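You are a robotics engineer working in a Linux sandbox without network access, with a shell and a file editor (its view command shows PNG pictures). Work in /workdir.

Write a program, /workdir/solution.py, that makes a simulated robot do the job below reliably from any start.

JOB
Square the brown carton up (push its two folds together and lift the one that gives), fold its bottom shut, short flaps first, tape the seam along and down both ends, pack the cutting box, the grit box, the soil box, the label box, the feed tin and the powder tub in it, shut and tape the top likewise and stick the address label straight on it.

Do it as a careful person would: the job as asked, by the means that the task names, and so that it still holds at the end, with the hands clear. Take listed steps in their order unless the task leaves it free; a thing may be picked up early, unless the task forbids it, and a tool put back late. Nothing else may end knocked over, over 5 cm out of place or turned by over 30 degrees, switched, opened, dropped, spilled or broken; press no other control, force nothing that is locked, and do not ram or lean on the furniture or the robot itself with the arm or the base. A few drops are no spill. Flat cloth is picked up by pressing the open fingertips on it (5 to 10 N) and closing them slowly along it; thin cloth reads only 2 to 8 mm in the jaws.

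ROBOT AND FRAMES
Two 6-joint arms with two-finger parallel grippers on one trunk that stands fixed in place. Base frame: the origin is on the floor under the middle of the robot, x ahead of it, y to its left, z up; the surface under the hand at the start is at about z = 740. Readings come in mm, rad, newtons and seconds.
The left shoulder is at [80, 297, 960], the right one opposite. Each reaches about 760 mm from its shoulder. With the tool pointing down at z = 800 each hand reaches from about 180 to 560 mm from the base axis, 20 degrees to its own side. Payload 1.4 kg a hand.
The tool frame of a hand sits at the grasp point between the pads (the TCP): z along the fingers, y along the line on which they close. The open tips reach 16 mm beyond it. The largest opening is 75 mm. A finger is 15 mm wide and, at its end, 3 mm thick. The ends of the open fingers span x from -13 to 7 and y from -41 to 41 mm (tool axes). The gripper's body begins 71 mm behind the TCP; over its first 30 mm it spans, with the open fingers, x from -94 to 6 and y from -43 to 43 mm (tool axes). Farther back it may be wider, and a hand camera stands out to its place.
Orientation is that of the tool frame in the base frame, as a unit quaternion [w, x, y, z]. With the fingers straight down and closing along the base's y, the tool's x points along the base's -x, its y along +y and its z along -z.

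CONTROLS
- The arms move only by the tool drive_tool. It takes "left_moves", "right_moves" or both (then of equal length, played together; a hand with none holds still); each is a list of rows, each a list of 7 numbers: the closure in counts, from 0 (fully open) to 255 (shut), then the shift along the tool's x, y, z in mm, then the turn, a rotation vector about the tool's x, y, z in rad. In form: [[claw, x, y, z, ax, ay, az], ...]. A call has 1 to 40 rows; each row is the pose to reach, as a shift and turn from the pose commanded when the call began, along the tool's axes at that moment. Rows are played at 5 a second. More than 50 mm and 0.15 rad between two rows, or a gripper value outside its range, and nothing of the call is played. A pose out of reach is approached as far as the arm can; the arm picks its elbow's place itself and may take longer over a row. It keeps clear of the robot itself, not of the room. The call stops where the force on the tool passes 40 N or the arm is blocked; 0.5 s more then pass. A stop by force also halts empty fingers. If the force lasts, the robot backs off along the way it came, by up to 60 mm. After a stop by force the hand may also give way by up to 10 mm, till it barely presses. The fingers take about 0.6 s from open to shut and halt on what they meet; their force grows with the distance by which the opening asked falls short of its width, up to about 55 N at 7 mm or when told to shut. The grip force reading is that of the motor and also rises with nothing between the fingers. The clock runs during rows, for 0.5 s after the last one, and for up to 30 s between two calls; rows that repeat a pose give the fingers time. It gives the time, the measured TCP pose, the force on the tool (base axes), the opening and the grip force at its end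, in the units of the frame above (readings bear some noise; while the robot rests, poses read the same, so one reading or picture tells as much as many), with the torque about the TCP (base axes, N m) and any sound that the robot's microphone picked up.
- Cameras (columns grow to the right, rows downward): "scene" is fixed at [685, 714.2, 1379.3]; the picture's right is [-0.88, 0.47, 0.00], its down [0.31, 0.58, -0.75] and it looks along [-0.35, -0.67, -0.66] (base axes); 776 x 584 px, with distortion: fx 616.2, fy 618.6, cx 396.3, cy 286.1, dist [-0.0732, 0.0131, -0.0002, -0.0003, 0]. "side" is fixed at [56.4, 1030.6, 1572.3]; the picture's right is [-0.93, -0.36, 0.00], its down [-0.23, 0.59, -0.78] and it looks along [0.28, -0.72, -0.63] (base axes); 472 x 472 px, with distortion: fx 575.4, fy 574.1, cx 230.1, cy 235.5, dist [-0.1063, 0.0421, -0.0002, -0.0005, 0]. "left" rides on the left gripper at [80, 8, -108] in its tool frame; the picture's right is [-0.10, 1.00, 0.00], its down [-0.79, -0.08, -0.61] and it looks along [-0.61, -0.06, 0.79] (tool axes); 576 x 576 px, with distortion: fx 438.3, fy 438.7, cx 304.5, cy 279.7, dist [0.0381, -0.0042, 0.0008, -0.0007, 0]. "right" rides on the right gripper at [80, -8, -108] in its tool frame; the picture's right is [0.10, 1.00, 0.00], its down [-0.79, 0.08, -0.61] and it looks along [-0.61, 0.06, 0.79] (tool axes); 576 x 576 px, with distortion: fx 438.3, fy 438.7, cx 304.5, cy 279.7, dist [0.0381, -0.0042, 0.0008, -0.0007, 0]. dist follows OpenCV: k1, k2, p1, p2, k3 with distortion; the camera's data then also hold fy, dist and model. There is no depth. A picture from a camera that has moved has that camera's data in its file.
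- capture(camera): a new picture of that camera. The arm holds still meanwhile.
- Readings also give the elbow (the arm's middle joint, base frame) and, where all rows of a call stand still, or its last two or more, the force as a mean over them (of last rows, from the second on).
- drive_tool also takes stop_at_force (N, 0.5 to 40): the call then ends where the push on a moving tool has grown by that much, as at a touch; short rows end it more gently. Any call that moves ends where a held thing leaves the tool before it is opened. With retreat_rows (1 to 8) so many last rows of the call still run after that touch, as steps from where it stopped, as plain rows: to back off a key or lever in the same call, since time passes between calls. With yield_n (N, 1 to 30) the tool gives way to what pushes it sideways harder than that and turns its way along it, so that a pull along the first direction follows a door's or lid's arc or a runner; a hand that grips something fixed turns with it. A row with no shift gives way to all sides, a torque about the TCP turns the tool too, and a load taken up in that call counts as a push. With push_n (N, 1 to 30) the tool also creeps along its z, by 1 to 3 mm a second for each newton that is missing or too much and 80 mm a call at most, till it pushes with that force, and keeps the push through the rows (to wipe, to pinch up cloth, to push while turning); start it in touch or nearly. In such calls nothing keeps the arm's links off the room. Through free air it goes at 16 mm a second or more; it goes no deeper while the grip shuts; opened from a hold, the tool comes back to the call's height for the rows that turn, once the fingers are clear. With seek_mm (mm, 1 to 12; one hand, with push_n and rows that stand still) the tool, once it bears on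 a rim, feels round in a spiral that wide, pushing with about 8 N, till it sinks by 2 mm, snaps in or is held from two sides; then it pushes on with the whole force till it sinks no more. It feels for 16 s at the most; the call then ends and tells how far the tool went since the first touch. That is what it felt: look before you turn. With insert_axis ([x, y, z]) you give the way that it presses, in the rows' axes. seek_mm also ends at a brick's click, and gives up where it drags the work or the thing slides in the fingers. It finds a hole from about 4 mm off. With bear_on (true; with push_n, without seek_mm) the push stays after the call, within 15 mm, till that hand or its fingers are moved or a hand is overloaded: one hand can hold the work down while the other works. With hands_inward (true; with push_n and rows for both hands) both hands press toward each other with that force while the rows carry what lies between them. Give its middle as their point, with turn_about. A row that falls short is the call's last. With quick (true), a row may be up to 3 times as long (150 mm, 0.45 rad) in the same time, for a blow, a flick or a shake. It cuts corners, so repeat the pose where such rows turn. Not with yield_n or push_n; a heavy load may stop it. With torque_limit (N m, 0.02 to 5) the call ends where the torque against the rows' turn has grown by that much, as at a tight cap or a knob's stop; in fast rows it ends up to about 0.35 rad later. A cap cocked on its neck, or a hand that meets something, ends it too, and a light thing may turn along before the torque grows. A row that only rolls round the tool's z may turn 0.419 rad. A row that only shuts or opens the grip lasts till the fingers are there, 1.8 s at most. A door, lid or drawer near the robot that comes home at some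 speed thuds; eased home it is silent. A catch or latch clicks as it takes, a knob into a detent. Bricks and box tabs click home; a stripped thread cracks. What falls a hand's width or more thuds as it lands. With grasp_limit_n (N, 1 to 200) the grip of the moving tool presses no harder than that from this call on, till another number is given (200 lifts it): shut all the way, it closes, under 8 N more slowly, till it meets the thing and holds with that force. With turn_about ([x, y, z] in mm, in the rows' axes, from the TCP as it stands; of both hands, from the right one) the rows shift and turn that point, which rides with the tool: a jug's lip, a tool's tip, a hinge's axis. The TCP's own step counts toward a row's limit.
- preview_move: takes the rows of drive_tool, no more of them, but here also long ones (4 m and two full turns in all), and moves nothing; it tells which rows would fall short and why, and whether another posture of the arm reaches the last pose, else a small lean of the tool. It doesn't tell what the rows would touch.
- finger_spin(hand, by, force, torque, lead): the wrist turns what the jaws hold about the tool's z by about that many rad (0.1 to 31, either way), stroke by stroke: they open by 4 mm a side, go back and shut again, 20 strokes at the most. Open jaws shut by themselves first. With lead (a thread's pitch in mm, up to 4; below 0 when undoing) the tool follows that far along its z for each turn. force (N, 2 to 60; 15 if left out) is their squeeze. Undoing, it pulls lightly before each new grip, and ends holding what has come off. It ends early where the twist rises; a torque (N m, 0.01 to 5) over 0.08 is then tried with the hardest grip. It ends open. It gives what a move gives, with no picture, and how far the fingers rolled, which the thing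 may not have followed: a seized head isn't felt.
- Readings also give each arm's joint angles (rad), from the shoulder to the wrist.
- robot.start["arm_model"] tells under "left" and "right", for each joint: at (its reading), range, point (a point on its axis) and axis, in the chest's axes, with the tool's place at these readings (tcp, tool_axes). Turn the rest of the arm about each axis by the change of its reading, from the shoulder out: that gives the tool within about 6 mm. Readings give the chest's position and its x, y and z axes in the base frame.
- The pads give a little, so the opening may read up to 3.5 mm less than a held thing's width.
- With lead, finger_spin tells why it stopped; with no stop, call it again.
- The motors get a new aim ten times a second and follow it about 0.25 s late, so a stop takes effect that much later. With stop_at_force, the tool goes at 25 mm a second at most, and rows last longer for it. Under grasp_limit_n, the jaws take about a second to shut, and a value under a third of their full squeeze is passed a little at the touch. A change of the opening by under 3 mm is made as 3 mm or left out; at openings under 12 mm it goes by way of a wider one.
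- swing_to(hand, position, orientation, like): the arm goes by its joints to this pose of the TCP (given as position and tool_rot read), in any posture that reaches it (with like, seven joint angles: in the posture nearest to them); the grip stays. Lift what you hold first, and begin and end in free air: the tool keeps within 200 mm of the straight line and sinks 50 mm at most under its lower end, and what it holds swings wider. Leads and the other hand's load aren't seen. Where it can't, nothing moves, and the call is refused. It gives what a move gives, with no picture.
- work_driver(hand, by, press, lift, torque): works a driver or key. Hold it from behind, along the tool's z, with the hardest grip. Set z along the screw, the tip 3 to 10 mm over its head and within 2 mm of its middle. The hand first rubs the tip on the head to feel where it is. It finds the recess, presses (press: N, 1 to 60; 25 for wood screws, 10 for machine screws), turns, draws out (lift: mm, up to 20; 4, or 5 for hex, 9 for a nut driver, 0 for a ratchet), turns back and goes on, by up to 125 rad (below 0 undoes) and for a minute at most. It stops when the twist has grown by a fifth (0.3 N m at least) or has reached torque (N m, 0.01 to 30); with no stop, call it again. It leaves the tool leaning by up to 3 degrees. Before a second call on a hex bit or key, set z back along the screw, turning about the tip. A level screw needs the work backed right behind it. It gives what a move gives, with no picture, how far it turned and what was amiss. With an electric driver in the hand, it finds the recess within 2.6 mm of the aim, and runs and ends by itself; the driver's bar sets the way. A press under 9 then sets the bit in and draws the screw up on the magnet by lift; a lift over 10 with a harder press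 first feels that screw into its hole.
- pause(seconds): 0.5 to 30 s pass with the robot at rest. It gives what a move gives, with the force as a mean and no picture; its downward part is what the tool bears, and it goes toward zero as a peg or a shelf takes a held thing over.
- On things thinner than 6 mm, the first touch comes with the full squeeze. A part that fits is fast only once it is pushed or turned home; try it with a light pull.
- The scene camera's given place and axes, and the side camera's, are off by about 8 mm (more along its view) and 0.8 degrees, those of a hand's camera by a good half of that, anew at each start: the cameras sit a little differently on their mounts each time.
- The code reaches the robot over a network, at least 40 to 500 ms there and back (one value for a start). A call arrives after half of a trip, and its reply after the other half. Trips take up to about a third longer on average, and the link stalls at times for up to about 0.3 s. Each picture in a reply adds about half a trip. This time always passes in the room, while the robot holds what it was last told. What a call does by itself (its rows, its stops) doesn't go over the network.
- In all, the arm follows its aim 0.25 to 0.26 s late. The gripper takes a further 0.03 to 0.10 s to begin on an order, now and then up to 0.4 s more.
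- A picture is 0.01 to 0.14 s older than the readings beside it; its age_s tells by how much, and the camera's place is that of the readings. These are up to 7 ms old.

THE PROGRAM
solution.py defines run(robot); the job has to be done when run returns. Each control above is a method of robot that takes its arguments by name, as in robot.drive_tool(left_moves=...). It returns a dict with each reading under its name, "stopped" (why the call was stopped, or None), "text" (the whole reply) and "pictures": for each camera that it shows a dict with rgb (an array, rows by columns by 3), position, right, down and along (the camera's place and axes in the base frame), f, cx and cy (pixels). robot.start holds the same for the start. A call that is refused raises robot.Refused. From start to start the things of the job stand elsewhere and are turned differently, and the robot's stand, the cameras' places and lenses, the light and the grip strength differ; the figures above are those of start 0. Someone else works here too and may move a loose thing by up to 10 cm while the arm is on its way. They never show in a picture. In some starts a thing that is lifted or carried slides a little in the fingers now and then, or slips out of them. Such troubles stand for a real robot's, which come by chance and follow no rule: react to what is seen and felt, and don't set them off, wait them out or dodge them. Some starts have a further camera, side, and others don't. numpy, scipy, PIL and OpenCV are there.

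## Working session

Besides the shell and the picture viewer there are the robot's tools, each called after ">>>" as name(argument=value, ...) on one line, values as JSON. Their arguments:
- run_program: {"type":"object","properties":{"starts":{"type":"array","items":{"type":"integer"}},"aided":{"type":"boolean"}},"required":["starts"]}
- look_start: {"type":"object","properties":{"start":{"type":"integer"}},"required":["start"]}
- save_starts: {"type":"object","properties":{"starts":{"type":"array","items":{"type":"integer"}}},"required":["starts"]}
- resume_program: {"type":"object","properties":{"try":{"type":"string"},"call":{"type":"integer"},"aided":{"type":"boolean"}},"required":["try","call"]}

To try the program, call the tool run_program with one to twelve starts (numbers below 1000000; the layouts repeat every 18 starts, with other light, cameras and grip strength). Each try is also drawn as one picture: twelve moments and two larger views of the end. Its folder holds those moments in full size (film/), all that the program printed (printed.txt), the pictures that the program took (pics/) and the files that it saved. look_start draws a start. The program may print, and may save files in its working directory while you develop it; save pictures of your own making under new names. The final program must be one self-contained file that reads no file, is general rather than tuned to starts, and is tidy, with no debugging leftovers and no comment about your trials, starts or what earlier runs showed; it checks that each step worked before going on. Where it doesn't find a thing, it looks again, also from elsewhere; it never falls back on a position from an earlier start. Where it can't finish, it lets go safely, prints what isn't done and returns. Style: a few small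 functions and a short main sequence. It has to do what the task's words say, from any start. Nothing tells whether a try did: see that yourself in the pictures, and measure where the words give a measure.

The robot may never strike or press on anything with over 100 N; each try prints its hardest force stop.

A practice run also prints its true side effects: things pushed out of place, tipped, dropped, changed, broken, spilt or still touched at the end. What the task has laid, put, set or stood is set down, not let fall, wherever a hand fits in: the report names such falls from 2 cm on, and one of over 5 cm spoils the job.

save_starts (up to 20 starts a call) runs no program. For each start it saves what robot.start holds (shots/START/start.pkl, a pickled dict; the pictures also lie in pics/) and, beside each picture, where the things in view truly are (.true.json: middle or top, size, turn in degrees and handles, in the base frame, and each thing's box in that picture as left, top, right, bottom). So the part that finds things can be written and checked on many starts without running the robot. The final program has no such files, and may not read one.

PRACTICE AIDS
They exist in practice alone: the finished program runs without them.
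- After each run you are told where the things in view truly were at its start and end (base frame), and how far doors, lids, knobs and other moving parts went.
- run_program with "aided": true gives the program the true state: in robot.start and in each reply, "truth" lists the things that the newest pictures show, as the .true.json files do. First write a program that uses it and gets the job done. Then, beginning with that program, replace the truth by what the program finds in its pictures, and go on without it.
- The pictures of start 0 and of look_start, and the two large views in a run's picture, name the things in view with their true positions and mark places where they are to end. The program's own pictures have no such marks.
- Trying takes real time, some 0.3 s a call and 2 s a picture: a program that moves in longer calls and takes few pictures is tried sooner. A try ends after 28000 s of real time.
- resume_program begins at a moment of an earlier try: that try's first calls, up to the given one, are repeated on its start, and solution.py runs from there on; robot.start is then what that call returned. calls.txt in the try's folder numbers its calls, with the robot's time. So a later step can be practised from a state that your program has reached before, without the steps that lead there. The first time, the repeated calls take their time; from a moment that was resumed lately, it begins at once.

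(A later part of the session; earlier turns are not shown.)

```bash
cd /workdir; cat src/a_geo.py src/b_arm.py
```

```text
"""Makes up a flat carton, packs it, tapes it and labels it. Lengths are mm, forces N, frames 4x4 matrices."""
import functools
import heapq
import itertools
import re
from types import SimpleNamespace as Record

import cv2
import numpy as np
from scipy import ndimage, sparse, spatial
from scipy.spatial.transform import Rotation

A = np.array
X, Y, Z = EYE = np.eye(3)
TABLE = 740.


class Failed(Exception):
    """A step that did not work and cannot be made good."""


class Slipped(Failed):
    """What a hand carried has left it."""


# ---------------------------------------------------------------- geometry

def norm(v):
    return np.linalg.norm(v, axis=-1)


def unit(v):
    return np.asarray(v, float) / (norm(v)[..., None] + 1e-12)


def sin(degrees):
    return np.sin(np.radians(degrees))


def cos(degrees):
    return np.cos(np.radians(degrees))


def skew(v):
    return np.cross(EYE, np.asarray(v, float)[..., None, :])


def rot(vector):
    angle, K = norm(vector)[..., None, None], skew(unit(vector))
    return EYE + np.sin(angle) * K + (1 - np.cos(angle)) * K @ K


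def rotvec(R):
    return Rotation.from_matrix(R.reshape(-1, 3, 3)).as_rotvec().reshape(R.shape[:-1])


def turn(axis, degrees):
    return rot(np.radians(degrees)[..., None] * axis)


def angle(a, b):
    """Degrees between two directions."""
    return np.degrees(np.arccos(np.clip((unit(a) * unit(b)).sum(-1), -1, 1)))


def apart(R, S):
    """Degrees between two orientations."""
    return np.degrees(np.arccos(np.clip(((R * S).sum((-1, -2)) - 1) / 2, -1, 1)))


def heading(v):
    return np.degrees(np.arctan2(v[..., 1], v[..., 0]))


def axes(z, x):
    """The orientation with this z axis whose x axis is nearest to x."""
    y = unit(np.cross(z, x))
    return np.stack(np.broadcast_arrays(np.cross(y, unit(z)), y, unit(z)), -1)


def pose(p=(0, 0, 0), R=EYE):
    T = np.zeros(np.broadcast_shapes(np.shape(p)[:-1], R.shape[:-2]) + (4, 4))
    T[..., :3, :3], T[..., :3, 3], T[..., 3, 3] = R, p, 1
    return T


def pos(T):
    return T[..., :3, 3]


def ori(T):
    return T[..., :3, :3]


inv = np.linalg.inv


def times(R, v):
    return (R @ np.asarray(v, float)[..., None])[..., 0]


def apply(T, points):
    return times(ori(T), points) + pos(T)


def moved(T, shift):
    return pose(pos(T) + shift, ori(T))


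def placed(point, R, offset):
    """The pose with orientation R whose own point `offset` lies at `point`."""
    return pose(point - times(R, offset), R)


def between(T, U, part, offset=(0, 0, 0)):
    """Poses on the way from T to U on which their point `offset` goes straight."""
    part = np.asarray(part, float)[..., None]
    R = ori(T) @ rot(part * rotvec(ori(T).swapaxes(-1, -2) @ ori(U)))
    return placed((1 - part) * apply(T, offset) + part * apply(U, offset), R, offset)


def box(T, size):
    return Record(T=T, half=A(size, float) / 2)


def rim(half):
    """Points round a box at half its height, in its own frame."""
    counts = np.ceil(half[:2] / 12).astype(int) + 1
    return A([(x * half[0], y * half[1], 0) for x in np.linspace(-1, 1, counts[0]) for y in np.linspace(-1, 1, counts[1]) if 1 in (abs(x), abs(y))])


# ---------------------------------------------------------------- the arms' build

HANDS = ('left', 'right')
SIDE = {'left': 1, 'right': -1}
DOWN = axes(-Z, -X)
FORWARD = axes(X, -Z)
TIP, BEYOND = A([-1., 0, 16]), A([0, 0, 60.])
FINGER = ((14.5, -8, 3), (0, -17, 6), (-20, -30, 9), (-35, -48, 15), (-52, -75, 24))    # z, least x, thickness
JOINTS = ((Z, (60, 0, 960)), (Y, (20, 0, 0)), (Y, (0, 0, 264)), (Y, (245, 0, 60)), (Z, (74, 0, 0)), (X, (0, 0, 0)))
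LOW = A([-2.5, -1.536, .3, -1.536, -1.536, -2.059])
HIGH = A([2.5, 2.059, 3.054, 1.536, 1.536, 2.059])
STIFFNESS = A([80, 80, 80, 10, 10, 10.])                  # of the motors, N m / rad
FLEX = np.radians([.05, .05, .03, .35, 1.4, .6])          # behind the motors, rad / N m
GIVE = FLEX / 2                                           # the same under a load on the tool
FRICTION = np.radians([.27, .57, .55, .45, .48, .39])     # how far a joint trails its command
MASSES = ((1, (0, 0, 132), 1.4), (2, (122, 0, 55), 1.), (3, (40, 0, 20), .45), (4, (0, 0, 0), .4), (5, (70, 0, 0), .7))


def links(hand, q):
    """The frames of the six links and of the tool."""
    T, frames = pose(300 * SIDE[hand] * Y), []
    for (axis, offset), a in zip(JOINTS, np.moveaxis(q - [0, 0, np.pi / 2, 0, 0, 0], -1, 0)):
        T = T @ pose(offset, rot(a[..., None] * axis))
        frames.append(T)
    return frames + [T @ pose((166.3, 0, -44), FORWARD)]


def joints(hand, T):
    """The joint angles for a tool pose, and their least margin to a limit (below 0: out of reach)."""
    x, y, z = np.moveaxis(apply(T, (-44, 0, -166.3)) - (60, 300 * SIDE[hand], 960), -1, 0)
    swivel = np.arctan2(y, x)
    R = rot(-swivel[..., None] * Z) @ ori(T) @ FORWARD.T
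    pitch = np.arctan2(-R[..., 2, 0], R[..., 0, 0])
    out, up, fore = np.hypot(x, y) - 20 - 74 * np.cos(pitch), z + 74 * np.sin(pitch), np.hypot(245, 60)
    bend = np.arccos(np.clip((out ** 2 + up ** 2 - 264 ** 2 - fore ** 2) / (2 * 264 * fore), -1, 1))
    shoulder = np.arctan2(out, up) - np.arctan2(fore * np.sin(bend), 264 + fore * np.cos(bend))
    elbow = bend + np.arctan2(60, 245)
    q = np.stack([swivel, shoulder, elbow, (pitch - shoulder - elbow + 1.5 * np.pi) % (2 * np.pi) - np.pi,
                  np.arcsin(np.clip(R[..., 1, 0], -1, 1)), np.arctan2(-R[..., 1, 2], R[..., 1, 1])], -1)
    return q, np.minimum(np.minimum(q - LOW, HIGH - q).min(-1), (264 + fore - np.hypot(out, up)) / 100)


def torques(frames, point, force):
    """The joint torques (N m) of a force that acts at a point."""
    return np.stack([(times(ori(T), axis) * np.cross(point - pos(T), force)).sum(-1) / 1000
                     for T, (axis, _) in zip(frames, JOINTS)], -1)


def sag(frames):
    """How far the joints bend under the arm's own weight."""
    return FLEX * sum(torques(frames, apply(frames[k], centre), -9.81 * mass * Z) * (np.arange(6) <= k)
                      for k, centre, mass in MASSES)


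def hull(hand, width):
    """Balls that outline an arm, as rows of link, x, y, z and radius."""
    balls = [(1, 0, 0, z, 42) for z in (130, 200, 264)] + [(2, x, 0, 60, 38) for x in (60, 120, 180, 245)]
    balls += [(3, 40, 0, 45, 35), (3, 74, 0, 58, 38), (4, 0, 0, 0, 34), (4, 45, 0, 0, 34),
              (6, 80, 8 * SIDE[hand], -108, 21), (6, 52, 0, -115, 9), (6, 36, 0, -117, 9), (6, 20, 0, -120, 9)]
    balls += [(6, x, y, -80, 10) for x in (-84, -58, -30, -4) for y in (-33, 0, 33)]
    balls += [(6, x, side * (width / 2 + 22), -66, 9) for x in (-85, -58, -30, -3) for side in (-1, 1)]
    for z, back, thick in FINGER:
        balls += [(6, x, side * (width + thick) / 2, z, thick / 2) for side in (-1, 1)
                  for x in np.linspace(back + thick / 2, 6 - thick / 2, 2 if z > -10 else 3)]
    return A(balls, float)


def ball_centres(hand, q, balls):
    frames = np.stack(links(hand, q), -3)
    return apply(frames[..., balls[:, 0].astype(int), :, :], balls[:, 1:4])


def clearance(points, boxes, table=True):
    """Each point's distance from the table top and the nearest box (below 0: inside)."""
    flat = points.reshape(-1, 3).astype(np.float32)
    least = flat[:, 2] - np.float32(TABLE if table else 0)
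    for b in boxes:
        d = np.abs(ori(b.T).T.astype(np.float32) @ (flat - pos(b.T).astype(np.float32)).T) - b.half[:, None].astype(np.float32)
        least = np.minimum(least, np.sqrt((np.maximum(d, 0) ** 2).sum(0)) + np.minimum(d.max(0), 0))
    return least.reshape(points.shape[:-1])


def spread_orientations():
    k = np.arange(260)
    z = times(turn(Z, 137.508 * k), np.stack([np.sqrt(1 - (k / 130 - .996) ** 2), 0 * k, k / 130 - .996], -1))
    z = z[(z[:, 2] < .2) & (z[:, 0] > -.45)]
    return (axes(z, X + Z + .01 * Y)[:, None] @ turn(Z, np.arange(0, 360, 18))).reshape(-1, 3, 3)


ORIENTATIONS = spread_orientations()
BODY = [box(pose(middle), size) for middle, size in (((0, 0, 890), (300, 860, 60)), ((0, 0, 800), (336, 500, 100)), ((0, 0, 1250), (120, 100, 700)),
                                                     ((60, 300, 950), (90, 90, 70)), ((60, -300, 950), (90, 90, 70)))]

# ---------------------------------------------------------------- moving the arms

class Arm:
    """One arm: where it truly is, where it is meant to be, and the command that puts it there."""

    def __init__(self, hand, error):
        self.hand, self.side = hand, SIDE[hand]
        self.error = error              # joint zeros, place of the foot, seat of the camera
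        self.width, self.force = 75., np.zeros(3)
        self.point = TIP                # where the force acts, in the tool's frame
        self.load, self.least = [], 0   # balls round what is held, and the least opening that holds it
        self.hold = None                # the hand's pose in the frame of what it holds
        self.weight, self.centre = 0., TIP
        self.sense, self.trim = np.zeros(6), np.zeros(6)

    def take(self, reply):
        w, x, y, z = reply[self.hand + '_tool_rot']
        self.read = pose(reply[self.hand + '_position'], Rotation.from_quat([x, y, z, w]).as_matrix())
        self.opening, self.felt = reply[self.hand + '_width'], A(reply[self.hand + '_ft_force'])

    @property
    def bent(self):
        q = joints(self.hand, self.read)[0]
        frames = links(self.hand, q)
        return q + sag(frames) - GIVE * self.torque(frames, self.force, self.point)

    def torque(self, frames, force, point):
        return torques(frames, apply(frames[-1], point), force) + torques(frames, apply(frames[-1], self.centre), self.weight * Z)

    @property
    def T(self):
        return moved(links(self.hand, self.bent + self.error[:6])[-1], self.error[6:9])

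    def angles(self, T, force=np.zeros(3), point=None):
        """The readings that belong to a true pose, the lead that makes a force there, and the margin to the limits."""
        T = moved(T, -self.error[6:9])
        q, margin = joints(self.hand, T)
        frames = links(self.hand, q)
        torque = self.torque(frames, force, self.point if point is None else point)
        q = q - self.error[:6] - sag(frames) + GIVE * torque
        lead = torque / STIFFNESS
        return q, lead, np.minimum(np.minimum(q + lead - LOW, HIGH - q - lead).min(-1), np.maximum(margin, 0) * 3 + margin)

    @property
    def ahead(self):
        """How far the point on which the force acts lies from its aim."""
        return apply(self.T, self.point) - apply(self.aim, self.point)

    def balls(self, width=None):
        return np.vstack([hull(self.hand, self.width if width is None else width)] + [(6, *b) for b in self.load])

    def forget(self):
        """After a stop the robot takes the measured pose for its command."""
        self.raw, self.aim = self.read, self.T
        self.force, self.sense, self.trim = np.zeros(3), np.zeros(6), np.zeros(6)

    def commands(self, path, forces):
        """Joint commands along a path that make up for the joints' errors, friction and softness."""
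        q, lead, _ = self.angles(path, forces)
        last, rows = self.angles(self.aim, self.force)[0], []
        for now, push in zip(q, lead):
            step, last = now - last, now
            self.trim = self.trim * np.exp(-np.abs(step) / np.where(step * self.trim < 0, .003, .1))
            self.sense = np.clip(self.sense + step / .003, -1, 1)
            rows.append(now + push + FRICTION * self.sense + self.trim)
        return np.clip(rows, LOW + .01, HIGH - .01)


class Rig:
    """The robot, moved by true poses and by the forces that the hands are to exert."""

    def __init__(self, robot):
        self.robot, self.error = robot, np.zeros(42)
        self.errors = {name: self.error[slot] for name, slot in SLOTS.items()}
        self.fixed = [name for name in robot.start['pictures'] if name not in HANDS]
        self.arms = [Arm(hand, self.errors[hand]) for hand in HANDS]
        self.left, self.right = self.arms
        self.take(robot.start)
        for arm in self.arms:
            self.zero(arm)

    def take(self, reply):
        self.clock = reply.get('clock', getattr(self, 'clock', 0))
        for arm in self.arms:
            if arm.hand + '_position' in reply:
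                arm.take(reply)

    def call(self, name, **arguments):
        reply = getattr(self.robot, name)(**arguments)
        self.take(reply)
        return reply

    def other(self, arm):
        return self.right if arm is self.left else self.left

    def shoot(self, name):
        return Shot(self, name, self.call('capture', camera=name)['pictures'][name])

    def wait(self, seconds):
        self.call('pause', seconds=float(np.clip(seconds, .5, 30)))

    def zero(self, arm):
        """Makes the robot's command known by setting it to the pose that is read."""
        T = arm.read
        x, y, z, w = Rotation.from_matrix(ori(T)).as_quat()
        try:
            self.call('swing_to', hand=arm.hand, position=pos(T).tolist(), orientation=[w, x, y, z])
            arm.unsure = False
        except self.robot.Refused:
            arm.unsure = True
        arm.forget()
        arm.raw = T

    def send(self, commands, widths=None, **options):
        """Plays joint commands {arm: rows}, with more rows where the steps are long. Tells why it stopped, if it did."""
        poses = {arm: np.concatenate([[arm.raw], links(arm.hand, q)[-1]]) for arm, q in commands.items()}
        steps = np.max([np.maximum(norm(np.diff(pos(T), axis=0)) / 46, apart(ori(T[1:]), ori(T[:-1])) / 8)
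                        for T in poses.values()], axis=0)
        index, part = A([(i, (k + 1) / n) for i, n in enumerate(np.floor(steps).astype(int) + 1) for k in range(n)]).T
        for first in range(0, len(index), 40):
            i, moves, ends = index[first:first + 40].astype(int), {}, {}
            for arm, T in poses.items():
                rows = between(T[i], T[i + 1], part[first:first + 40])
                ends[arm], rows = rows[-1], inv(arm.raw) @ rows
                width = widths[arm][i] if widths else np.full(len(i), arm.width)
                moves[arm.hand + '_moves'] = np.c_[np.clip(255 * (1 - width / 75), 0, 255), pos(rows), rotvec(ori(rows))].tolist()
            reply = self.call('drive_tool', **moves, **options)
            for arm in poses:
                arm.raw = ends[arm]
                if arm.load and (arm.opening < arm.least or 'left the tool' in reply['text']):
                    self.after_stop({**reply, 'text': ''}, commands, widths, i) if reply['stopped'] else self.zero(arm)
                    arm.load, arm.weight = [], 0
                    raise Slipped(f'something slipped out of the {arm.hand} hand')
            if reply['stopped']:
                return self.after_stop(reply, commands, widths, i)
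            if 'out of reach' in reply['text']:
                for arm in poses:
                    self.zero(arm)
                return 'out of reach'

    def after_stop(self, reply, commands, widths, index):
        """A stop slackens both arms: renews the push of one that stood still, and goes on if nothing was amiss."""
        for arm in self.arms:
            arm.raw = arm.read
        row = re.search(r'stopped in row (\d+)', reply['text'])
        rest = slice(index[int(row[1]) - 1 if row else -1], None)
        still = {arm: arm.commands(A([arm.aim] * 2), arm.force) for arm in self.arms if arm not in commands and arm.force.any()}
        harmless = 'left the tool' in reply['text']
        if not harmless:
            for arm in commands:
                arm.forget()
        if still:
            self.send(still)
        if harmless:
            return self.send({arm: q[rest] for arm, q in commands.items()}, widths and {arm: w[rest] for arm, w in widths.items()})
        return reply['stopped']

    def move(self, paths, forces=None, speed=150, rest=0, widths=None, **options):
        """Moves arms together along {arm: poses}; the {arm: forces} that they exert and their widths change from pose to pose."""
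        keys, states = {}, {}
        for arm, path in zip(paths, np.broadcast_arrays(*[np.reshape(path, (-1, 4, 4)) for path in paths.values()])):
            keys[arm] = np.concatenate([[arm.aim], path])
            states[arm] = np.tile(np.r_[arm.force, arm.width], (len(keys[arm]), 1))
            states[arm][1:, :3], states[arm][1:, 3] = (forces or {}).get(arm, arm.force), (widths or {}).get(arm, arm.width)
        spans = np.max([np.max([norm(np.diff(apply(T, arm.point), axis=0)) / speed,
                                apart(ori(T[1:]), ori(T[:-1])) / min(38, 12 + speed / 5),
                                norm(np.diff(states[arm], axis=0) / (12, 12, 12, 25))], axis=0) for arm, T in keys.items()], axis=0)
        clock = np.r_[0, np.cumsum(spans + 1e-6)]
        count = int(np.ceil(clock[-1] * 5))
        u = np.interp(np.arange(1, count + rest + 1) / count * clock[-1], clock, np.arange(len(clock)))
        i = np.minimum(u.astype(int), len(spans) - 1)
        commands, openings = {}, {}
        for arm, T in keys.items():
            state = states[arm][i] + (u - i)[:, None] * (states[arm][i + 1] - states[arm][i])
            commands[arm], openings[arm] = arm.commands(between(T[i], T[i + 1], u - i, arm.point), state[:, :3]), state[:, 3]
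            arm.aim, arm.force, arm.width = T[-1], state[-1, :3], state[-1, 3]
        return self.send(commands, openings, **options)

    def grip(self, arm, width, **options):
        arm.width = width
        return self.move({arm: arm.aim}, rest=3, **options)

    def settle(self, *arms, within=1., tries=4):
        """Corrects what is left of the position error of hands that touch nothing."""
        for _ in range(tries):
            commands = {}
            for arm in arms:
                if max(norm(arm.ahead), 2 * apart(ori(arm.T), ori(arm.aim))) > within:
                    now = joints(arm.hand, arm.read)[0]
                    want, lead, _ = arm.angles(arm.aim, arm.force)
                    short, lag = want - now, joints(arm.hand, arm.raw)[0] - now - lead
                    way = np.sign(short)
                    lag = np.where(np.abs(short) > .0008, way * np.maximum(way * lag, .75 * FRICTION), lag - short)
                    arm.sense = np.clip(lag / FRICTION, -1, 1)
                    arm.trim = np.clip(lag - FRICTION * arm.sense, -.04, .04)
                    commands[arm] = arm.commands(A([arm.aim] * 2), arm.force)
            if not commands or self.send(commands):
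                return

    def room(self, arm, q, balls, boxes, partner=None):
        """The free distance round each ball of an arm: to the boxes, and to the other arm at a pose (False: leave it out)."""
        centres = ball_centres(arm.hand, q, balls)
        room = clearance(centres, BODY + boxes)
        local = apply(inv(links(arm.hand, q)[1])[..., None, :, :], centres)
        own = norm(local - np.clip(local[..., 2:], 0, 264) * Z) - 45
        room = np.where(balls[:, 0] > 3, np.minimum(room, own), room)
        if partner is not False:
            other = self.other(arm)
            theirs = other.balls()
            theirs = theirs[theirs[:, 4] > 4]
            points = ball_centres(other.hand, joints(other.hand, other.aim if partner is None else partner)[0], theirs)
            bulk = theirs[:, 4] + 8 + 10 * (theirs[:, 0] < 4)
            gaps = [(spatial.distance.cdist(part, points) - bulk).min(-1) for part in np.array_split(centres.reshape(-1, 3), room.size // 4000 + 1)]
            room = np.minimum(room, np.concatenate(gaps).reshape(room.shape) - 10 * (balls[:, 0] < 4))
        return room - balls[:, 4]

    def strain(self, arm, poses, boxes, force=np.zeros(3), width=None, partner=None, point=None):
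        """A cost for each pose: near 0 with room to spare, over 20 at a joint's limit or in a collision."""
        point = arm.point if point is None else point
        q, _, margin = arm.angles(poses, force, point)
        cost = (np.maximum(0, .22 - margin) / .09) ** 2 + 50 * (margin < .02)
        balls = arm.balls(width)
        reach = np.where(balls[:, 0] < 6, 200, np.hypot(balls[:, 1] - point[0], balls[:, 3] - point[2]))
        balls, need, fit = balls[reach > 22], np.minimum(20, reach[reach > 22] / 5), margin > 0
        if fit.any():
            room = (self.room(arm, q[fit] + arm.error[:6], balls, boxes, partner) / need).min(-1)
            cost[fit] += 8 * np.maximum(0, 1 - room) ** 2 + 12 * (room < 0)
        return cost

    def travel(self, arm, goal, boxes, speed=200, rest=0):
        """Takes an arm round the boxes and the other arm to a pose."""
        ends = A([arm.aim, goal])
        lifts = [moved(ends, lift * Z - back * ends[:, :3, 2]) for lift, back in ((0, 60), (70, 0), (140, 0), (130, 80), (240, 0))]
        spots = [pose((x, y * arm.side, z), turn(Y, -50) @ DOWN) for x in (330, 450) for y in (150, 380) for z in (1000, 1150)]
        nodes, margin = joints(arm.hand, np.concatenate([ends, *lifts, spots]))
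        nodes = np.vstack([np.clip(nodes[:2], LOW, HIGH), nodes[2:][margin[2:] > .05]])
        balls = arm.balls()
        need = np.minimum(22, self.room(arm, nodes[:2], balls, boxes) - 1)
        origin = ball_centres(arm.hand, nodes[:2], balls)

        def leg(i, j):
            size = np.abs(nodes[i] - nodes[j]).max()
            return np.linspace(nodes[i], nodes[j], int(size / .04) + 2)

        def cost(i, j):
            q = leg(i, j)
            gone = norm(ball_centres(arm.hand, q, balls)[:, None] - origin)
            lack = np.minimum(22, (need + gone / 6).min(1)) - self.room(arm, q, balls, boxes)
            return ((np.maximum(0, lack.max(-1)) / 7) ** 3).sum()

        queue, done = [(0, True, (0,))], set()
        while True:
            total, checked, route = heapq.heappop(queue)
            if route[-1] in done:
                continue
            if not checked:
                heapq.heappush(queue, (total + cost(*route[-2:]), True, route))
            elif route[-1] == 1:
                break
            else:
                done.add(route[-1])
                for j in set(range(len(nodes))) - done:
                    heapq.heappush(queue, (total + .1 + norm((nodes[j] - nodes[route[-1]]) * [1, 1, 1, .6, .6, .3]), False, route + (j,)))
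        path = links(arm.hand, np.vstack([leg(i, j)[1:] for i, j in zip(route, route[1:])]))[-1]
        path[-1] = goal
        stopped = self.move({arm: path}, speed=speed, rest=rest)
        if arm.unsure:
            self.zero(arm)
            stopped = self.move({arm: goal})
        return stopped


def smoothest(orientations, costs, stiffness=1.):
    """Picks one orientation for each stage so that their costs and the turns between them are least."""
    keep = [np.argsort(c)[:500] for c in costs]
    options = [np.broadcast_to(orientations, (len(costs),) + orientations.shape[-3:][-3:])[i][k] for i, k in enumerate(keep)]
    total, back = costs[0][keep[0]], []
    for before, now, c, k in zip(options, options[1:], costs[1:], keep[1:]):
        turns = 3 - now.reshape(-1, 9) @ before.reshape(-1, 9).T
        ways = total + 15 * stiffness * turns
        back.append(ways.argmin(1))
        total = ways.min(1) + c[k]
    picks = [total.argmin()]
    for b in back[::-1]:
        picks.insert(0, b[picks[0]])
    return A([o[i] for o, i in zip(options, picks)]), max(c[k[i]] for c, k, i in zip(costs, keep, picks))
```

```bash
cd /workdir; cat src/c_model.py src/g_turn.py src/l_job.py; cat dev/lib.py dev/aid.py dev/ed.py
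```

```text
# ---------------------------------------------------------------- the carton's build

LENGTH, WIDTH, HEIGHT, FLAP, CARD = 240., 170., 101., 86., 3.5


class Carton:
    """x runs along the long walls, z along the tube. The flaps are counted +x, +y, -x, -y, first at the +z end."""

    def __init__(self, T, corner=90., flaps=(0,) * 8):
        self.T, self.corner, self.flaps = T, corner, A(flaps, float)

    def but(self, **changes):
        return Carton(**{**vars(self), **changes})

    def folded(self, angles):
        flaps = self.flaps.copy()
        flaps[list(angles)] = list(angles.values())
        return self.but(flaps=flaps)

    def wall(self, k):
        """A wall's frame: at its middle, x outward, z along the tube."""
        across = times(turn(Z, self.corner), X)
        middle, out = (WIDTH / 2 * across, Y) if k % 2 else (LENGTH / 2 * X, np.cross(across, Z))
        sign = 1 if k % 4 < 2 else -1
        return self.T @ pose(sign * (middle + CARD / 2 * out), axes(Z, sign * out))

    def flap(self, k):
        """A flap's frame: at the middle of its crease, x outward, z toward its free edge."""
        end = pose(R=turn(X, 180. * (k > 3))) @ pose((0, 0, HEIGHT / 2 - (0 if k % 2 else 4)))
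        return self.wall(k) @ end @ pose(R=turn(Y, -(self.flaps[..., k])))

    def panels(self):
        spans = (WIDTH, LENGTH) * 4
        walls = [box(self.wall(k), (CARD, spans[k], HEIGHT - (0 if k % 2 else 8))) for k in range(4)]
        return walls + [box(self.flap(k) @ pose(FLAP / 2 * Z), (CARD, spans[k] - 6, FLAP)) for k in range(8)]


# ---------------------------------------------------------------- turning the carton between both hands

def work_spot(scene, room):
    """A level frame, y along the seam, where the carton stands free and the hands reach it well."""
    spots = A(list(itertools.product(range(372, 443, 10), range(-100, 1, 10), range(130, 147, 4))), float)
    frames = pose(spots * (1, 1, 0), turn(Z, spots[:, 2] - 90))
    cost = norm((spots - (412, -60, 138)) / (15, 25, 5)) ** 2 + crowding(frames, rim(A([90, 125])), room, 35) / 3
    cost += crowding(frames, [(a, b, 0) for a in (-25, 25) for b in (-160, 150)], room, 22) / 3
    return frames[(cost + (np.maximum(0, 105 - scene.on_table(pos(frames))) / 8) ** 2).argmin()]


def somersault(carton, place, degrees):
    """Stages from a carton on the table to one turned head over heels that stands at a place (a level frame, y along the seam)."""
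    stages = [carton]
    level = pose(pos(carton.T), axes(Z, np.cross(carton.T[:3, 0] * np.sign(carton.T[1, 0]), Z)))
    own = ori(level).T @ ori(carton.T)
    parts = np.linspace(0, 1, int(abs(degrees) / 22) + 1)
    for part, lift in [(p, 28) for p in parts] + [(1, -1)]:
        frame = between(level, place, part)
        now = carton.but(T=pose(pos(frame) * (1, 1, 0), ori(frame) @ turn(Y, part * degrees) @ own))
        lowest = min(b.T[2, 3] - np.abs(b.T[2, :3]) @ b.half for b in now.panels())
        stages.append(now.but(T=moved(now.T, (TABLE + lift - lowest) * Z)))
    return stages


def level_frame(carton):
    """The frame on the table under the carton whose y runs along the seam."""
    return pose(pos(carton.T) * (1, 1, 0), axes(Z, np.cross(seam_of(carton), Z)))


def end_paths(rig, frames, room):
    """Paths and directions for shut fingertips that bear on both end walls, on the y axis of each frame."""
    paths, ways = {}, {}
    for arm in rig.arms:
        ways[arm] = -arm.side * frames[:, :3, 1]
        places = pos(frames) - (LENGTH / 2 + CARD) * ways[arm]
        stages = [(p, 14 * w, room + [box(T, (380, LENGTH + 2 * CARD, 380))], pointing(w, 40)) for p, w, T in zip(places, ways[arm], frames)]
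        paths[arm] = fingertip_path(rig, arm, stages, 8)
    return paths, ways


def carry(rig, carton, place, room, plan, squeeze, degrees=0):
    """Takes the carton between the fingertips of both hands to a place, turning it about its seam on the way.

    The plan's rows are the part of the way, the fingertips' place across the seam, their height and their push down.
    """
    plan = A(plan, float)
    frames = between(level_frame(carton), place, plan[:, 0])
    paths, ways = end_paths(rig, frames @ pose(plan[:, 1:2] * X + (TABLE + plan[:, 2:3]) * Z), room)
    forces = {arm: squeeze * way - plan[:, 3:] * Z for arm, way in ways.items()}
    for arm, path in paths.items():
        arm.width, arm.point = 0, TIP
        rig.travel(arm, moved(path[0], -22 * ways[arm][0]), room + carton.panels())
    rig.move({arm: moved(path[0], -7 * ways[arm][0]) for arm, path in paths.items()}, speed=50)
    rig.settle(*rig.arms, within=1.5, tries=2)
    rig.move(at_stage(paths, [0, 0]), {arm: [0 * Z, f[0]] for arm, f in forces.items()}, speed=30, rest=2)
    for i in range(1, len(plan)):
        rig.move(at_stage(paths, i), at_stage(forces, i), speed=50)
    rig.settle(*rig.arms, within=4, tries=2)
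    rig.move({arm: [path[-1], moved(path[-1], 25 * (Z - ways[arm][-1]))] for arm, path in paths.items()}, dict.fromkeys(paths, 0 * Z), speed=60)
    T = place @ inv(frames[0]) @ carton.T
    return resting(carton.but(T=pose(pos(T), turn(place[:3, 1], degrees) @ ori(T))))


def stand_up(rig, carton, place, room):
    """Pinches the upper flap at its left edge, with the right hand as a stop across from it, and stands the tube on end."""
    left, right = rig.arms
    stages = somersault(carton, place, 90)
    k = 1 if carton.T[2, 1] > 0 else 3
    F = carton.flap(k)
    side = np.sign(F[1, 1])
    choices = A(list(itertools.product((50, 58, 66), range(-20, 21, 10), (0, 6, 12))), float)
    tilts = np.r_[1, np.linspace(1, 0, len(stages) - 2), 0]
    paths = A([c.flap(k) @ pose(side * (LENGTH / 2 - 11) * Y + choices[:, :1] * Z, turn(X, side * choices[:, 1])
                                @ turn(Z, -side * tilt * choices[:, 2]) @ axes(-side * Y, -Z)) for c, tilt in zip(stages, tilts)])
    costs = A([rig.strain(left, T, room, width=26, partner=False, point=np.zeros(3)) for T in (*paths, paths[0] @ pose(-35 * Z))])
    best = (costs.max(0) + norm((choices - (66, 0, 0)) / (16, 20, 9)) ** 2).argmin()
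    path, way = paths[:, best], -side * F[:3, 1]
    note('cost', 'pinch', costs[:, best].max())  # DEV
    edge = apply(F, (-10, -side * (LENGTH / 2 + 2), 55))
    stop = fingertip_path(rig, right, [(edge, 0 * Z, room + carton.panels(), pointing(-Z, 20))])[0]
    left.width, left.point, right.width, right.point = 26, np.zeros(3), 0, TIP
    rig.travel(right, moved(stop, 18 * way), room + carton.panels())
    rig.travel(left, moved(path[0], -45 * way), room + carton.panels())
    rig.move({left: moved(path[0], -38 * way), right: moved(stop, 4 * way)}, speed=40)
    rig.settle(left, right, within=1.5, tries=2)
    rig.move({left: path[0], right: stop}, {left: 5 * way, right: -5 * way}, speed=35)
    rig.grip(left, 0)
    rig.move({left: path[0], right: moved(stop, 50 * way + 20 * Z)}, {left: 0 * Z, right: 0 * Z})
    park(rig, right, room + carton.panels())
    left.weight, left.centre = 1.3, apply(inv(path[0]), pos(carton.T))
    for i in range(1, len(stages) - 1):
        rig.move({left: path[i]}, speed=100)
    left.weight = 0
    rig.move({left: path[-1]}, speed=40, rest=2)
    rig.grip(left, 26)
    rig.move({left: moved(path[-1], -45 * path[-1][:3, 2])}, speed=60)
    return resting(stages[-1].folded({upper_flaps(stages[-1])[0][0]: 16}))


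def bring(rig, scene, within):
    """Slides the standing carton until it is near enough to its spot."""
    for _ in range(3):
        now, height = level_frame(scene.carton), min(scene.carton.T[2, 3] - TABLE + 15, 115)
        if norm(pos(now) - pos(scene.spot)) < within and apart(ori(now), ori(scene.spot)) < within / 3:
            return
        plan = [(part, 0, height, 0) for part in (0, .5, 1)]
        see_carton(rig, scene, [carry(rig, scene.carton, scene.spot, scene.room(), plan, 9 if scene.packed else 6)], corner=10)


def stand_on_end(rig, scene):
    standing = stand_up(rig, scene.carton, scene.spot @ pose(14 * Y), scene.room())
    if see_carton(rig, scene, [standing, scene.carton], corner=8, flaps=12).T[2, 2] < .5:
        raise Failed('the carton still lies on its side')


def lay_over(rig, scene):
    """Lifts the carton off its middle, so that it swings on its side."""
    plan = (0, -66, 114, 0), (.4, -50, 155, 0), (1, -50, 198, 0), (1, -50, 172, 0), (1, -24, 150, 2)
    laid = carry(rig, scene.carton, scene.spot @ pose(-40 * X), scene.room(), plan, 11, 90)
    if see_carton(rig, scene, [laid, scene.carton]).T[2, 2] > .5:
        raise Failed('the carton does not swing on its side')


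def turn_upright(rig, scene):
    """Holds the lying carton over its bottom edge and tips it on to its bottom."""
    plan = (0, 33, 156, 0), (0, 33, 156, 3), (0, 75, 157, 3), (0, 115, 146, 2), (0, 128, 120, 1), (.5, 98, 85, 0), (1, 68, 45, 0)
    upright = carry(rig, scene.carton, scene.spot, scene.room(), plan, 11, 90)
    if see_carton(rig, scene, [upright, scene.carton], flaps=15).T[2, 2] > -.5:
        raise Failed('the carton does not come upright')


# ---------------------------------------------------------------- the job

STEPS = (make_room, square_up, stand_on_end, fold_in, seal, lay_over, turn_upright, pack, fold_in, seal, put_gun_back, label_carton)


def clear_hands(rig, scene):
    """Takes both hands off the work, lays the gun down if it is held, and parks the arms."""
    for arm in rig.arms:
        if arm.force.any():
            rig.move({arm: [arm.aim, moved(arm.aim, 30 * Z - 30 * arm.aim[:3, 2])]}, {arm: 0 * Z}, speed=80)
    if rig.right.weight == GUN_WEIGHT:
        leave_gun(rig, scene, scene.things[GUN].T)
    for arm in rig.arms:
        park(rig, arm, scene.boxes())


def persist(rig, scene, step):
    """Does a step; if it fails, clears the hands and begins it again."""
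    for tries_left in (2, 1, 0):
        try:
            return step(rig, scene)
        except (Failed, rig.robot.Refused) as trouble:
            print('Trouble:', trouble)
            clear_hands(rig, scene)
            if not tries_left:
                raise


def run(robot):
    rig, todo = Rig(robot), list(STEPS)
    try:
        scene = find_things(rig)
        while todo:
            persist(rig, scene, todo[0])
            todo.pop(0)
        clear_hands(rig, scene)
    except (Failed, robot.Refused) as trouble:
        print(f'Given up because {trouble}. Not done:', ', '.join(step.__name__.replace('_', ' ') for step in todo))
import glob,pickle,time,os
os.environ['OPENBLAS_NUM_THREADS']='1'
for f in sorted(glob.glob('/workdir/src/[a-y]_*.py')): exec(compile(open(f).read(),f,'exec'))
np.set_printoptions(precision=1,suppress=True,linewidth=170); cv2.setNumThreads(1)
exec(compile(open('/workdir/dev/aid.py').read(),'aid.py','exec'))
# practice helpers
import resource,copy
LOG=Record(rig=None,gauge=np.eye(4),line=[],keep=True,verbose=False,flaps=0,corner=0)
def out(*a):
    flush(); print(*a)
def flush():
    if LOG.line: builtins.print('    '+' '.join(LOG.line)); LOG.line=[]
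import builtins
def print(*a,**k):
    if LOG.line: l=LOG.line; LOG.line=[]; builtins.print('    '+' '.join(l))
    builtins.print(*a,**k)
def ints(v): return ' '.join(f'{x:.0f}' for x in np.ravel(v)).replace('-0','0')
_call=Rig.call
def call(s,name,**k):
    s.n=getattr(s,'n',0)+1; r=_call(s,name,**k); s.last=r; LOG.rig=s
    for t in r.get('truth',[]) if r.get('pictures') else []: s.__dict__.setdefault('truth',{})[t['name'].replace('brown carton ','')]=dict(t,n=s.n,clock=s.clock)
    if name=='drive_tool':
        extra=[l for l in r['text'].split('\n') if not l.startswith(('left_','right_','chest','clock','stops so far','left joints','right joints'))]
        for l in [l for l in extra if l.replace(', rip','')!='heard: rip']: LOG.line.append(f'<{s.n} '+(l.replace('heard: ','')[:26] if l.startswith('heard') else re.sub(r'out of reach, approached as far as the arm can: row.*?: |; short.*|the force on the tool passed its limit | \(the readings.*|; the commanded.*','',l)[:80])+'>')
    return r
Rig.call=call
TRUE={GUN:'green tape gun',FEEDER:'address label'}
def true_numbers(rig,name):
    t=rig.truth.get(TRUE.get(name,name))
    if not t: return None
    T=pose(t['centre'],turn(Z,float(t['yaw'])+90*(name==FEEDER)))
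    if name==FEEDER: T=T@inv(LABEL_AT)
    return getattr(rig,'gauge',np.eye(4))@T
def truth_of(s):
    import json; t={}
    for f in glob.glob(f'/workdir/shots/{s}/pics/*.true.json'): t.update({x['name'].replace('brown carton ',''):x for x in json.load(open(f))['things']})
    return t
def truth_carton(t):
    th=[v['now'] if k!='back wall' else 180-v['now'] for k,v in t.items() if k.endswith('wall')]
    c=Carton(pose(),np.mean(th) if th else 2); P=[];Q=[]
    for k,n in enumerate(('right','back','left','front')):
        key=n+' wall' if n!='front' else 'brown carton'
        if key in t: P.append(pos(c.wall(k))); Q.append(t[key]['centre'])
        for j,e in ((k,'bottom'),(k+4,'top')):
            if f'{n} {e} flap' in t:
                v=t[f'{n} {e} flap']; c.flaps[j]=v['now']; P+=[pos(c.flap(j)),apply(c.flap(j),43*Z)]; Q+=[v['pivot'],v['centre']]
    P,Q=A(P),A(Q); R=Rotation.align_vectors(Q-Q.mean(0),P-P.mean(0))[0].as_matrix(); c.T=pose(Q.mean(0)-R@P.mean(0),R); return c
def true_carton(rig,shoot=False):
    if shoot: [rig.shoot(c) for c in rig.fixed]
    last=max(v.get('clock',0) for v in rig.truth.values()); t={k:v for k,v in rig.truth.items() if v.get('clock',0)>last-(.1 if shoot else 9)}; c=truth_carton(t)
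    for j in range(8):
        k=('right','back','left','front')[j%4]+(' bottom flap',' top flap')[j//4]
        if k not in t and k in rig.truth: c.flaps[j]=rig.truth[k]['now']
    c.T=getattr(rig,'gauge',np.eye(4))@c.T; return c
def slim(shots):
    o=[]
    for s in shots:
        c=copy.copy(s); c.__dict__={k:v for k,v in vars(s).items() if k not in('spots','looks')}; c.rgb=cv2.imencode('.png',s.rgb)[1]; o.append(c)
    return o
def fat(shots):
    for s in shots: s.rgb=cv2.imdecode(s.rgb,1)
    return shots
def keep(kind,shots,**d):
    rig=LOG.rig
    if LOG.keep and len(shots)<20: pickle.dump(Record(shots=slim(shots),**d),open(f'/workdir/dev/looks/{rig.tag}_{rig.n:04}_{kind}.pkl','wb'))
def note(kind,*a):
    rig=LOG.rig
    if rig is None: return
    has=bool(getattr(rig,'truth',None)) and hasattr(rig,'gauge')
    try:
        if kind=='cost':
            if a[1]>4 or LOG.verbose or len(a)>2 or a[0][-1]=='>': LOG.line.append(f'{a[0]}:{a[1]:.0f}'+(f'({ints(a[2])})' if len(a)>2 else ''))
        elif kind=='thing':
            name,n,q,shots=a; T=true_numbers(rig,name) if has else None
            e=[0,0,0] if T is None else [*(n[:2]-pos(T)[:2]),0 if SIZES[name][0]==SIZES[name][1] else (n[2]-heading(T[:3,0])+90)%180-90]
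            if len(shots)<20 and (np.abs(e).max()>2.5 or q<.22 or LOG.verbose): LOG.line.append(f'[{name[:7]} {rig.n} e{ints(e)} q{100*q:.0f}/{len(shots)}]')
            keep('thing',shots,name=name,found=n,quality=q,true=T)
        elif kind=='carton':
            c,guess,q,shots=a; t=true_carton(rig) if has else c; up=slice(0,4) if c.T[2,2]>0 else slice(4,8); lyingc=abs(c.T[2,2])<.5
            e=norm(pos(c.T)-pos(t.T))>4 or apart(ori(c.T),ori(t.T))>1.5 or q<.55; g=norm(pos(guess.T)-pos(t.T))>9 or apart(ori(guess.T),ori(t.T))>4
            if not(e or g or LOG.verbose or not has): LOG.line.append(f'c{rig.n}'+(f'({ints(pos(t.T)[:2])} h{heading(t.T[:3,0])%180:.0f} k{t.corner:.0f}'+('' if lyingc else f' f{ints(t.flaps[up])}')+')' if abs(t.flaps-LOG.flaps).max()>6 or abs(t.corner-LOG.corner)>6 else '')); LOG.flaps,LOG.corner=t.flaps,t.corner
            else: out(f'  c{rig.n} at {ints(pos(t.T)[:2])} h{heading(t.T[:3,0])%180:.0f} k{t.corner:.0f}'+(f' f[{ints(t.flaps)}]' if t.corner>20 else '')+f' | guess {ints((pos(guess.T)-pos(t.T)))} r{apart(ori(guess.T),ori(t.T)):.0f} | seen {ints(pos(c.T)-pos(t.T))} r{apart(ori(c.T),ori(t.T)):.0f} k{c.corner-t.corner:.0f}'+('' if lyingc else f' f[{ints((c.flaps-t.flaps)[up])}]')+f' q{100*q:.0f}/{len(shots)}')
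            keep('carton',shots,found=c,guess=guess,quality=q,true=t)
        elif kind=='tape':
            LOG.line.append(f'[tape '+' '.join(''.join(str(min(9,int(10*v))) for v in r) for r in a[0])+']'); keep('tape',a[2],carton=a[1])
        elif kind=='label':
            LOG.line.append(f'[label {ints(a[0])} q{100*a[1]:.0f}]'); keep('label',a[2],found=a[0],quality=a[1])
        elif kind=='grip':
            if abs(a[1]-a[2])>3.5: LOG.line.append(f'[grip {a[0]} {a[1]:.0f}/{a[2]:.0f}]')
        else: LOG.line.append(f'[{kind} '+' '.join(ints(x) if not isinstance(x,str) else x for x in a)+']')
    except Exception as e: out('note failed',kind,repr(e))
def stamp(r): return f"{r.get('clock',0):.2f}_{r['left_position'][0]:.1f}_{r['right_position'][0]:.1f}"
def save(rig,scene,i,**more):
    if 'left_position' not in rig.last or 'clock' not in rig.last: rig.wait(.5)
    d={k:v for k,v in vars(rig).items() if k not in('robot','last','shots')}; pickle.dump((d,scene,i,more),open(f'/workdir/dev/states/{rig.tag}_{i}_{rig.n}_{stamp(rig.last)}.pkl','wb'))
def load(robot,pat=None):
    fs=sorted(glob.glob(f'/workdir/dev/states/{pat or "*"}.pkl'),key=os.path.getmtime)[::-1]; num=lambda s:A(s.split('_')[-3:],float)
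    f=fs[0] if pat else min(fs,key=lambda f:norm(num(f[:-4])-num(stamp(robot.start))))
    if not pat: print('=== load',os.path.basename(f),stamp(robot.start))
    d,scene,i,more=pickle.load(open(f,'rb')); rig=Rig.__new__(Rig); rig.__dict__.update(d); rig.robot=robot; rig.errors={n:rig.error[k] for n,k in SLOTS.items()}; [setattr(a,'error',rig.errors[a.hand]) for a in rig.arms]
    if robot: rig.take(robot.start); rig.last=robot.start
    LOG.rig=rig; return rig,scene,i
def begin(robot):
    if robot.start.get('clock',0)>0: return load(robot)
    rig=Rig(robot); rig.truth={t['name'].replace('brown carton ',''):dict(t,n=0) for t in robot.start.get('truth',[])}
    cam=robot.start['pictures']['scene']['position']; rig.tag=f'{int(round(cam[0]*10))}'
    scene=find_things(rig); c=pos(scene.carton.T)
    lay=int(np.argmin([norm(A(truth_of(i).get('brown carton',{'centre':[0]*3})['centre'])[:2]+[0,-85]-c[:2])+sum(norm(A(truth_of(i)[n]['centre'])-pos(scene.things[n].T)) if n in truth_of(i) else 15 for n in GOODS) for i in range(18)]))
    rig.tag=f'{lay:02}-{rig.tag}'
    if rig.truth:
        names=[n for n in SIZES if true_numbers(rig,n) is not None and n!=FEEDER]; f=A([pos(scene.things[n].T) for n in names]+[c]); t=A([pos(true_numbers(rig,n)) for n in names]+[pos(true_carton(rig).T)]); f[:,2]=t[:,2]=0
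        R=Rotation.align_vectors(f-f.mean(0),t-t.mean(0))[0].as_matrix(); rig.gauge=pose(f.mean(0)-R@t.mean(0),R); worst=norm(apply(rig.gauge,t)-f).max()
    else: worst=0
    out(f'=== {rig.tag} cams {rig.fixed} y{cam[1]:.0f} worst {worst:.0f} near {scene.near:.0f}'); return rig,scene,0
def play(robot,stop=99,retry=True):
    t0=time.time(); rig,scene,first=begin(robot)
    try:
        for i,step in list(enumerate(STEPS))[first:stop]:
            save(rig,scene,i); out(f'{i} {step.__name__} @{rig.n}'); persist(rig,scene,step) if retry else step(rig,scene)
        save(rig,scene,min(stop,len(STEPS)))
        if stop>=len(STEPS): clear_hands(rig,scene)
        out('DONE',end:='')
    except Failed as e: out('FAILED',rig.n,repr(e))
    finally: out(f'  end @{rig.n} sim {rig.clock:.0f} real {time.time()-t0:.0f} cpu {time.process_time():.0f} mem {resource.getrusage(0).ru_maxrss//1024}')
    return rig,scene
def snap(rig,c):
    p=rig.shoot(c); rig.__dict__.setdefault('shots',[]).append(p); return p
def sheet(ps,cols=4,h=400,name='a'):
    ims=[np.ascontiguousarray((p.rgb if hasattr(p,'rgb') else p)[...,::-1]) for p in ps]; ims=[cv2.resize(i,(i.shape[1]*h//i.shape[0],h),interpolation=cv2.INTER_AREA) for i in ims]
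    rows=[np.hstack(ims[i:i+cols]) for i in range(0,len(ims),cols)]; w=max(r.shape[1] for r in rows)
    cv2.imwrite(f'/workdir/pics/{name}.png',np.vstack([np.pad(r,((0,0),(0,w-r.shape[1]),(0,0))) for r in rows]))
def drawn(shot,*sets):
    im=shot.rgb.copy()
    for bs,col in sets:
        for b in bs:
            P=shot.project(apply(b.T,A(list(itertools.product((-1,1),repeat=3)))*b.half)); cv2.polylines(im,[cv2.convexHull(np.int32(P.clip(-3000,3000)))],True,col)
    return im
def looks(pat):
    for f in sorted(glob.glob(f'/workdir/dev/looks/{pat}.pkl')):
        d=pickle.load(open(f,'rb')); fat(d.shots); d.file=os.path.basename(f)[:-4]; yield d
def brief(rig,tag='',*arms):
    out(f'{tag} [{rig.n}]',' | '.join(f"{a.hand[0]} {ints(apply(a.T,a.point))} e{ints(apply(a.T,a.point)-apply(a.aim,a.point))} r{apart(ori(a.T),ori(a.aim)):.0f} F{ints(a.felt)} w{a.opening:.0f}" for a in arms or rig.arms))
def dirs(p): return [(int(heading(T[:3,2])),int(angle(T[:3,2],-Z)),int(heading(T[:3,0]))) for T in p]
def dataset(pat="*",k=0,n=1):
    for f in sorted(glob.glob(f"/workdir/dev/set/{pat}.pkl"))[k::n]: yield pickle.load(open(f,'rb'))
def trace(cams=(),split=True,when=lambda rig:True):
    """prints the state after every stage of every move"""
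    _move=Rig.move
    def move(s,paths,forces=None,widths=None,**k):
        n=max(len(np.reshape(p,(-1,4,4))) for p in paths.values())
        if not when(s) or (n>9 and not forces): return _move(s,paths,forces,widths=widths,**k)
        for i in range(n) if split else [None]:
            pick=lambda d,sh:d and {a:(v if i is None else np.broadcast_to(v,(n,)+sh)[i]) for a,v in d.items()}
            r=_move(s,pick(paths,(4,4)),pick(forces,(3,)),widths=pick(widths,()),**k)
            t=true_carton(s,True); [snap(s,c) for c in cams]
            brief(s,f'{ints(pos(t.T))} h{heading(t.T[:3,0])%180:.0f} k{t.corner:.0f}'+(f' f[{ints(t.flaps[:4] if t.T[2,2]>0 else t.flaps[4:])}]' if abs(t.T[2,2])>.5 else ''),*paths)
            if r: return r
    Rig.move=move
def sub(path, old, new, count=1):
    path='/workdir/src/'+path if '/' not in path else path
    s=open(path).read()
    assert old in s, (path, old)
    open(path,'w').write(s.replace(old,new) if count==0 else s.replace(old,new,count))
def swap(path, first, nxt, new):
    path='/workdir/src/'+path if '/' not in path else path
    s=open(path).read(); a=s.index(first); b=s.index(nxt,a+1) if nxt else len(s)
    open(path,'w').write(s[:a]+new+s[b:])
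```

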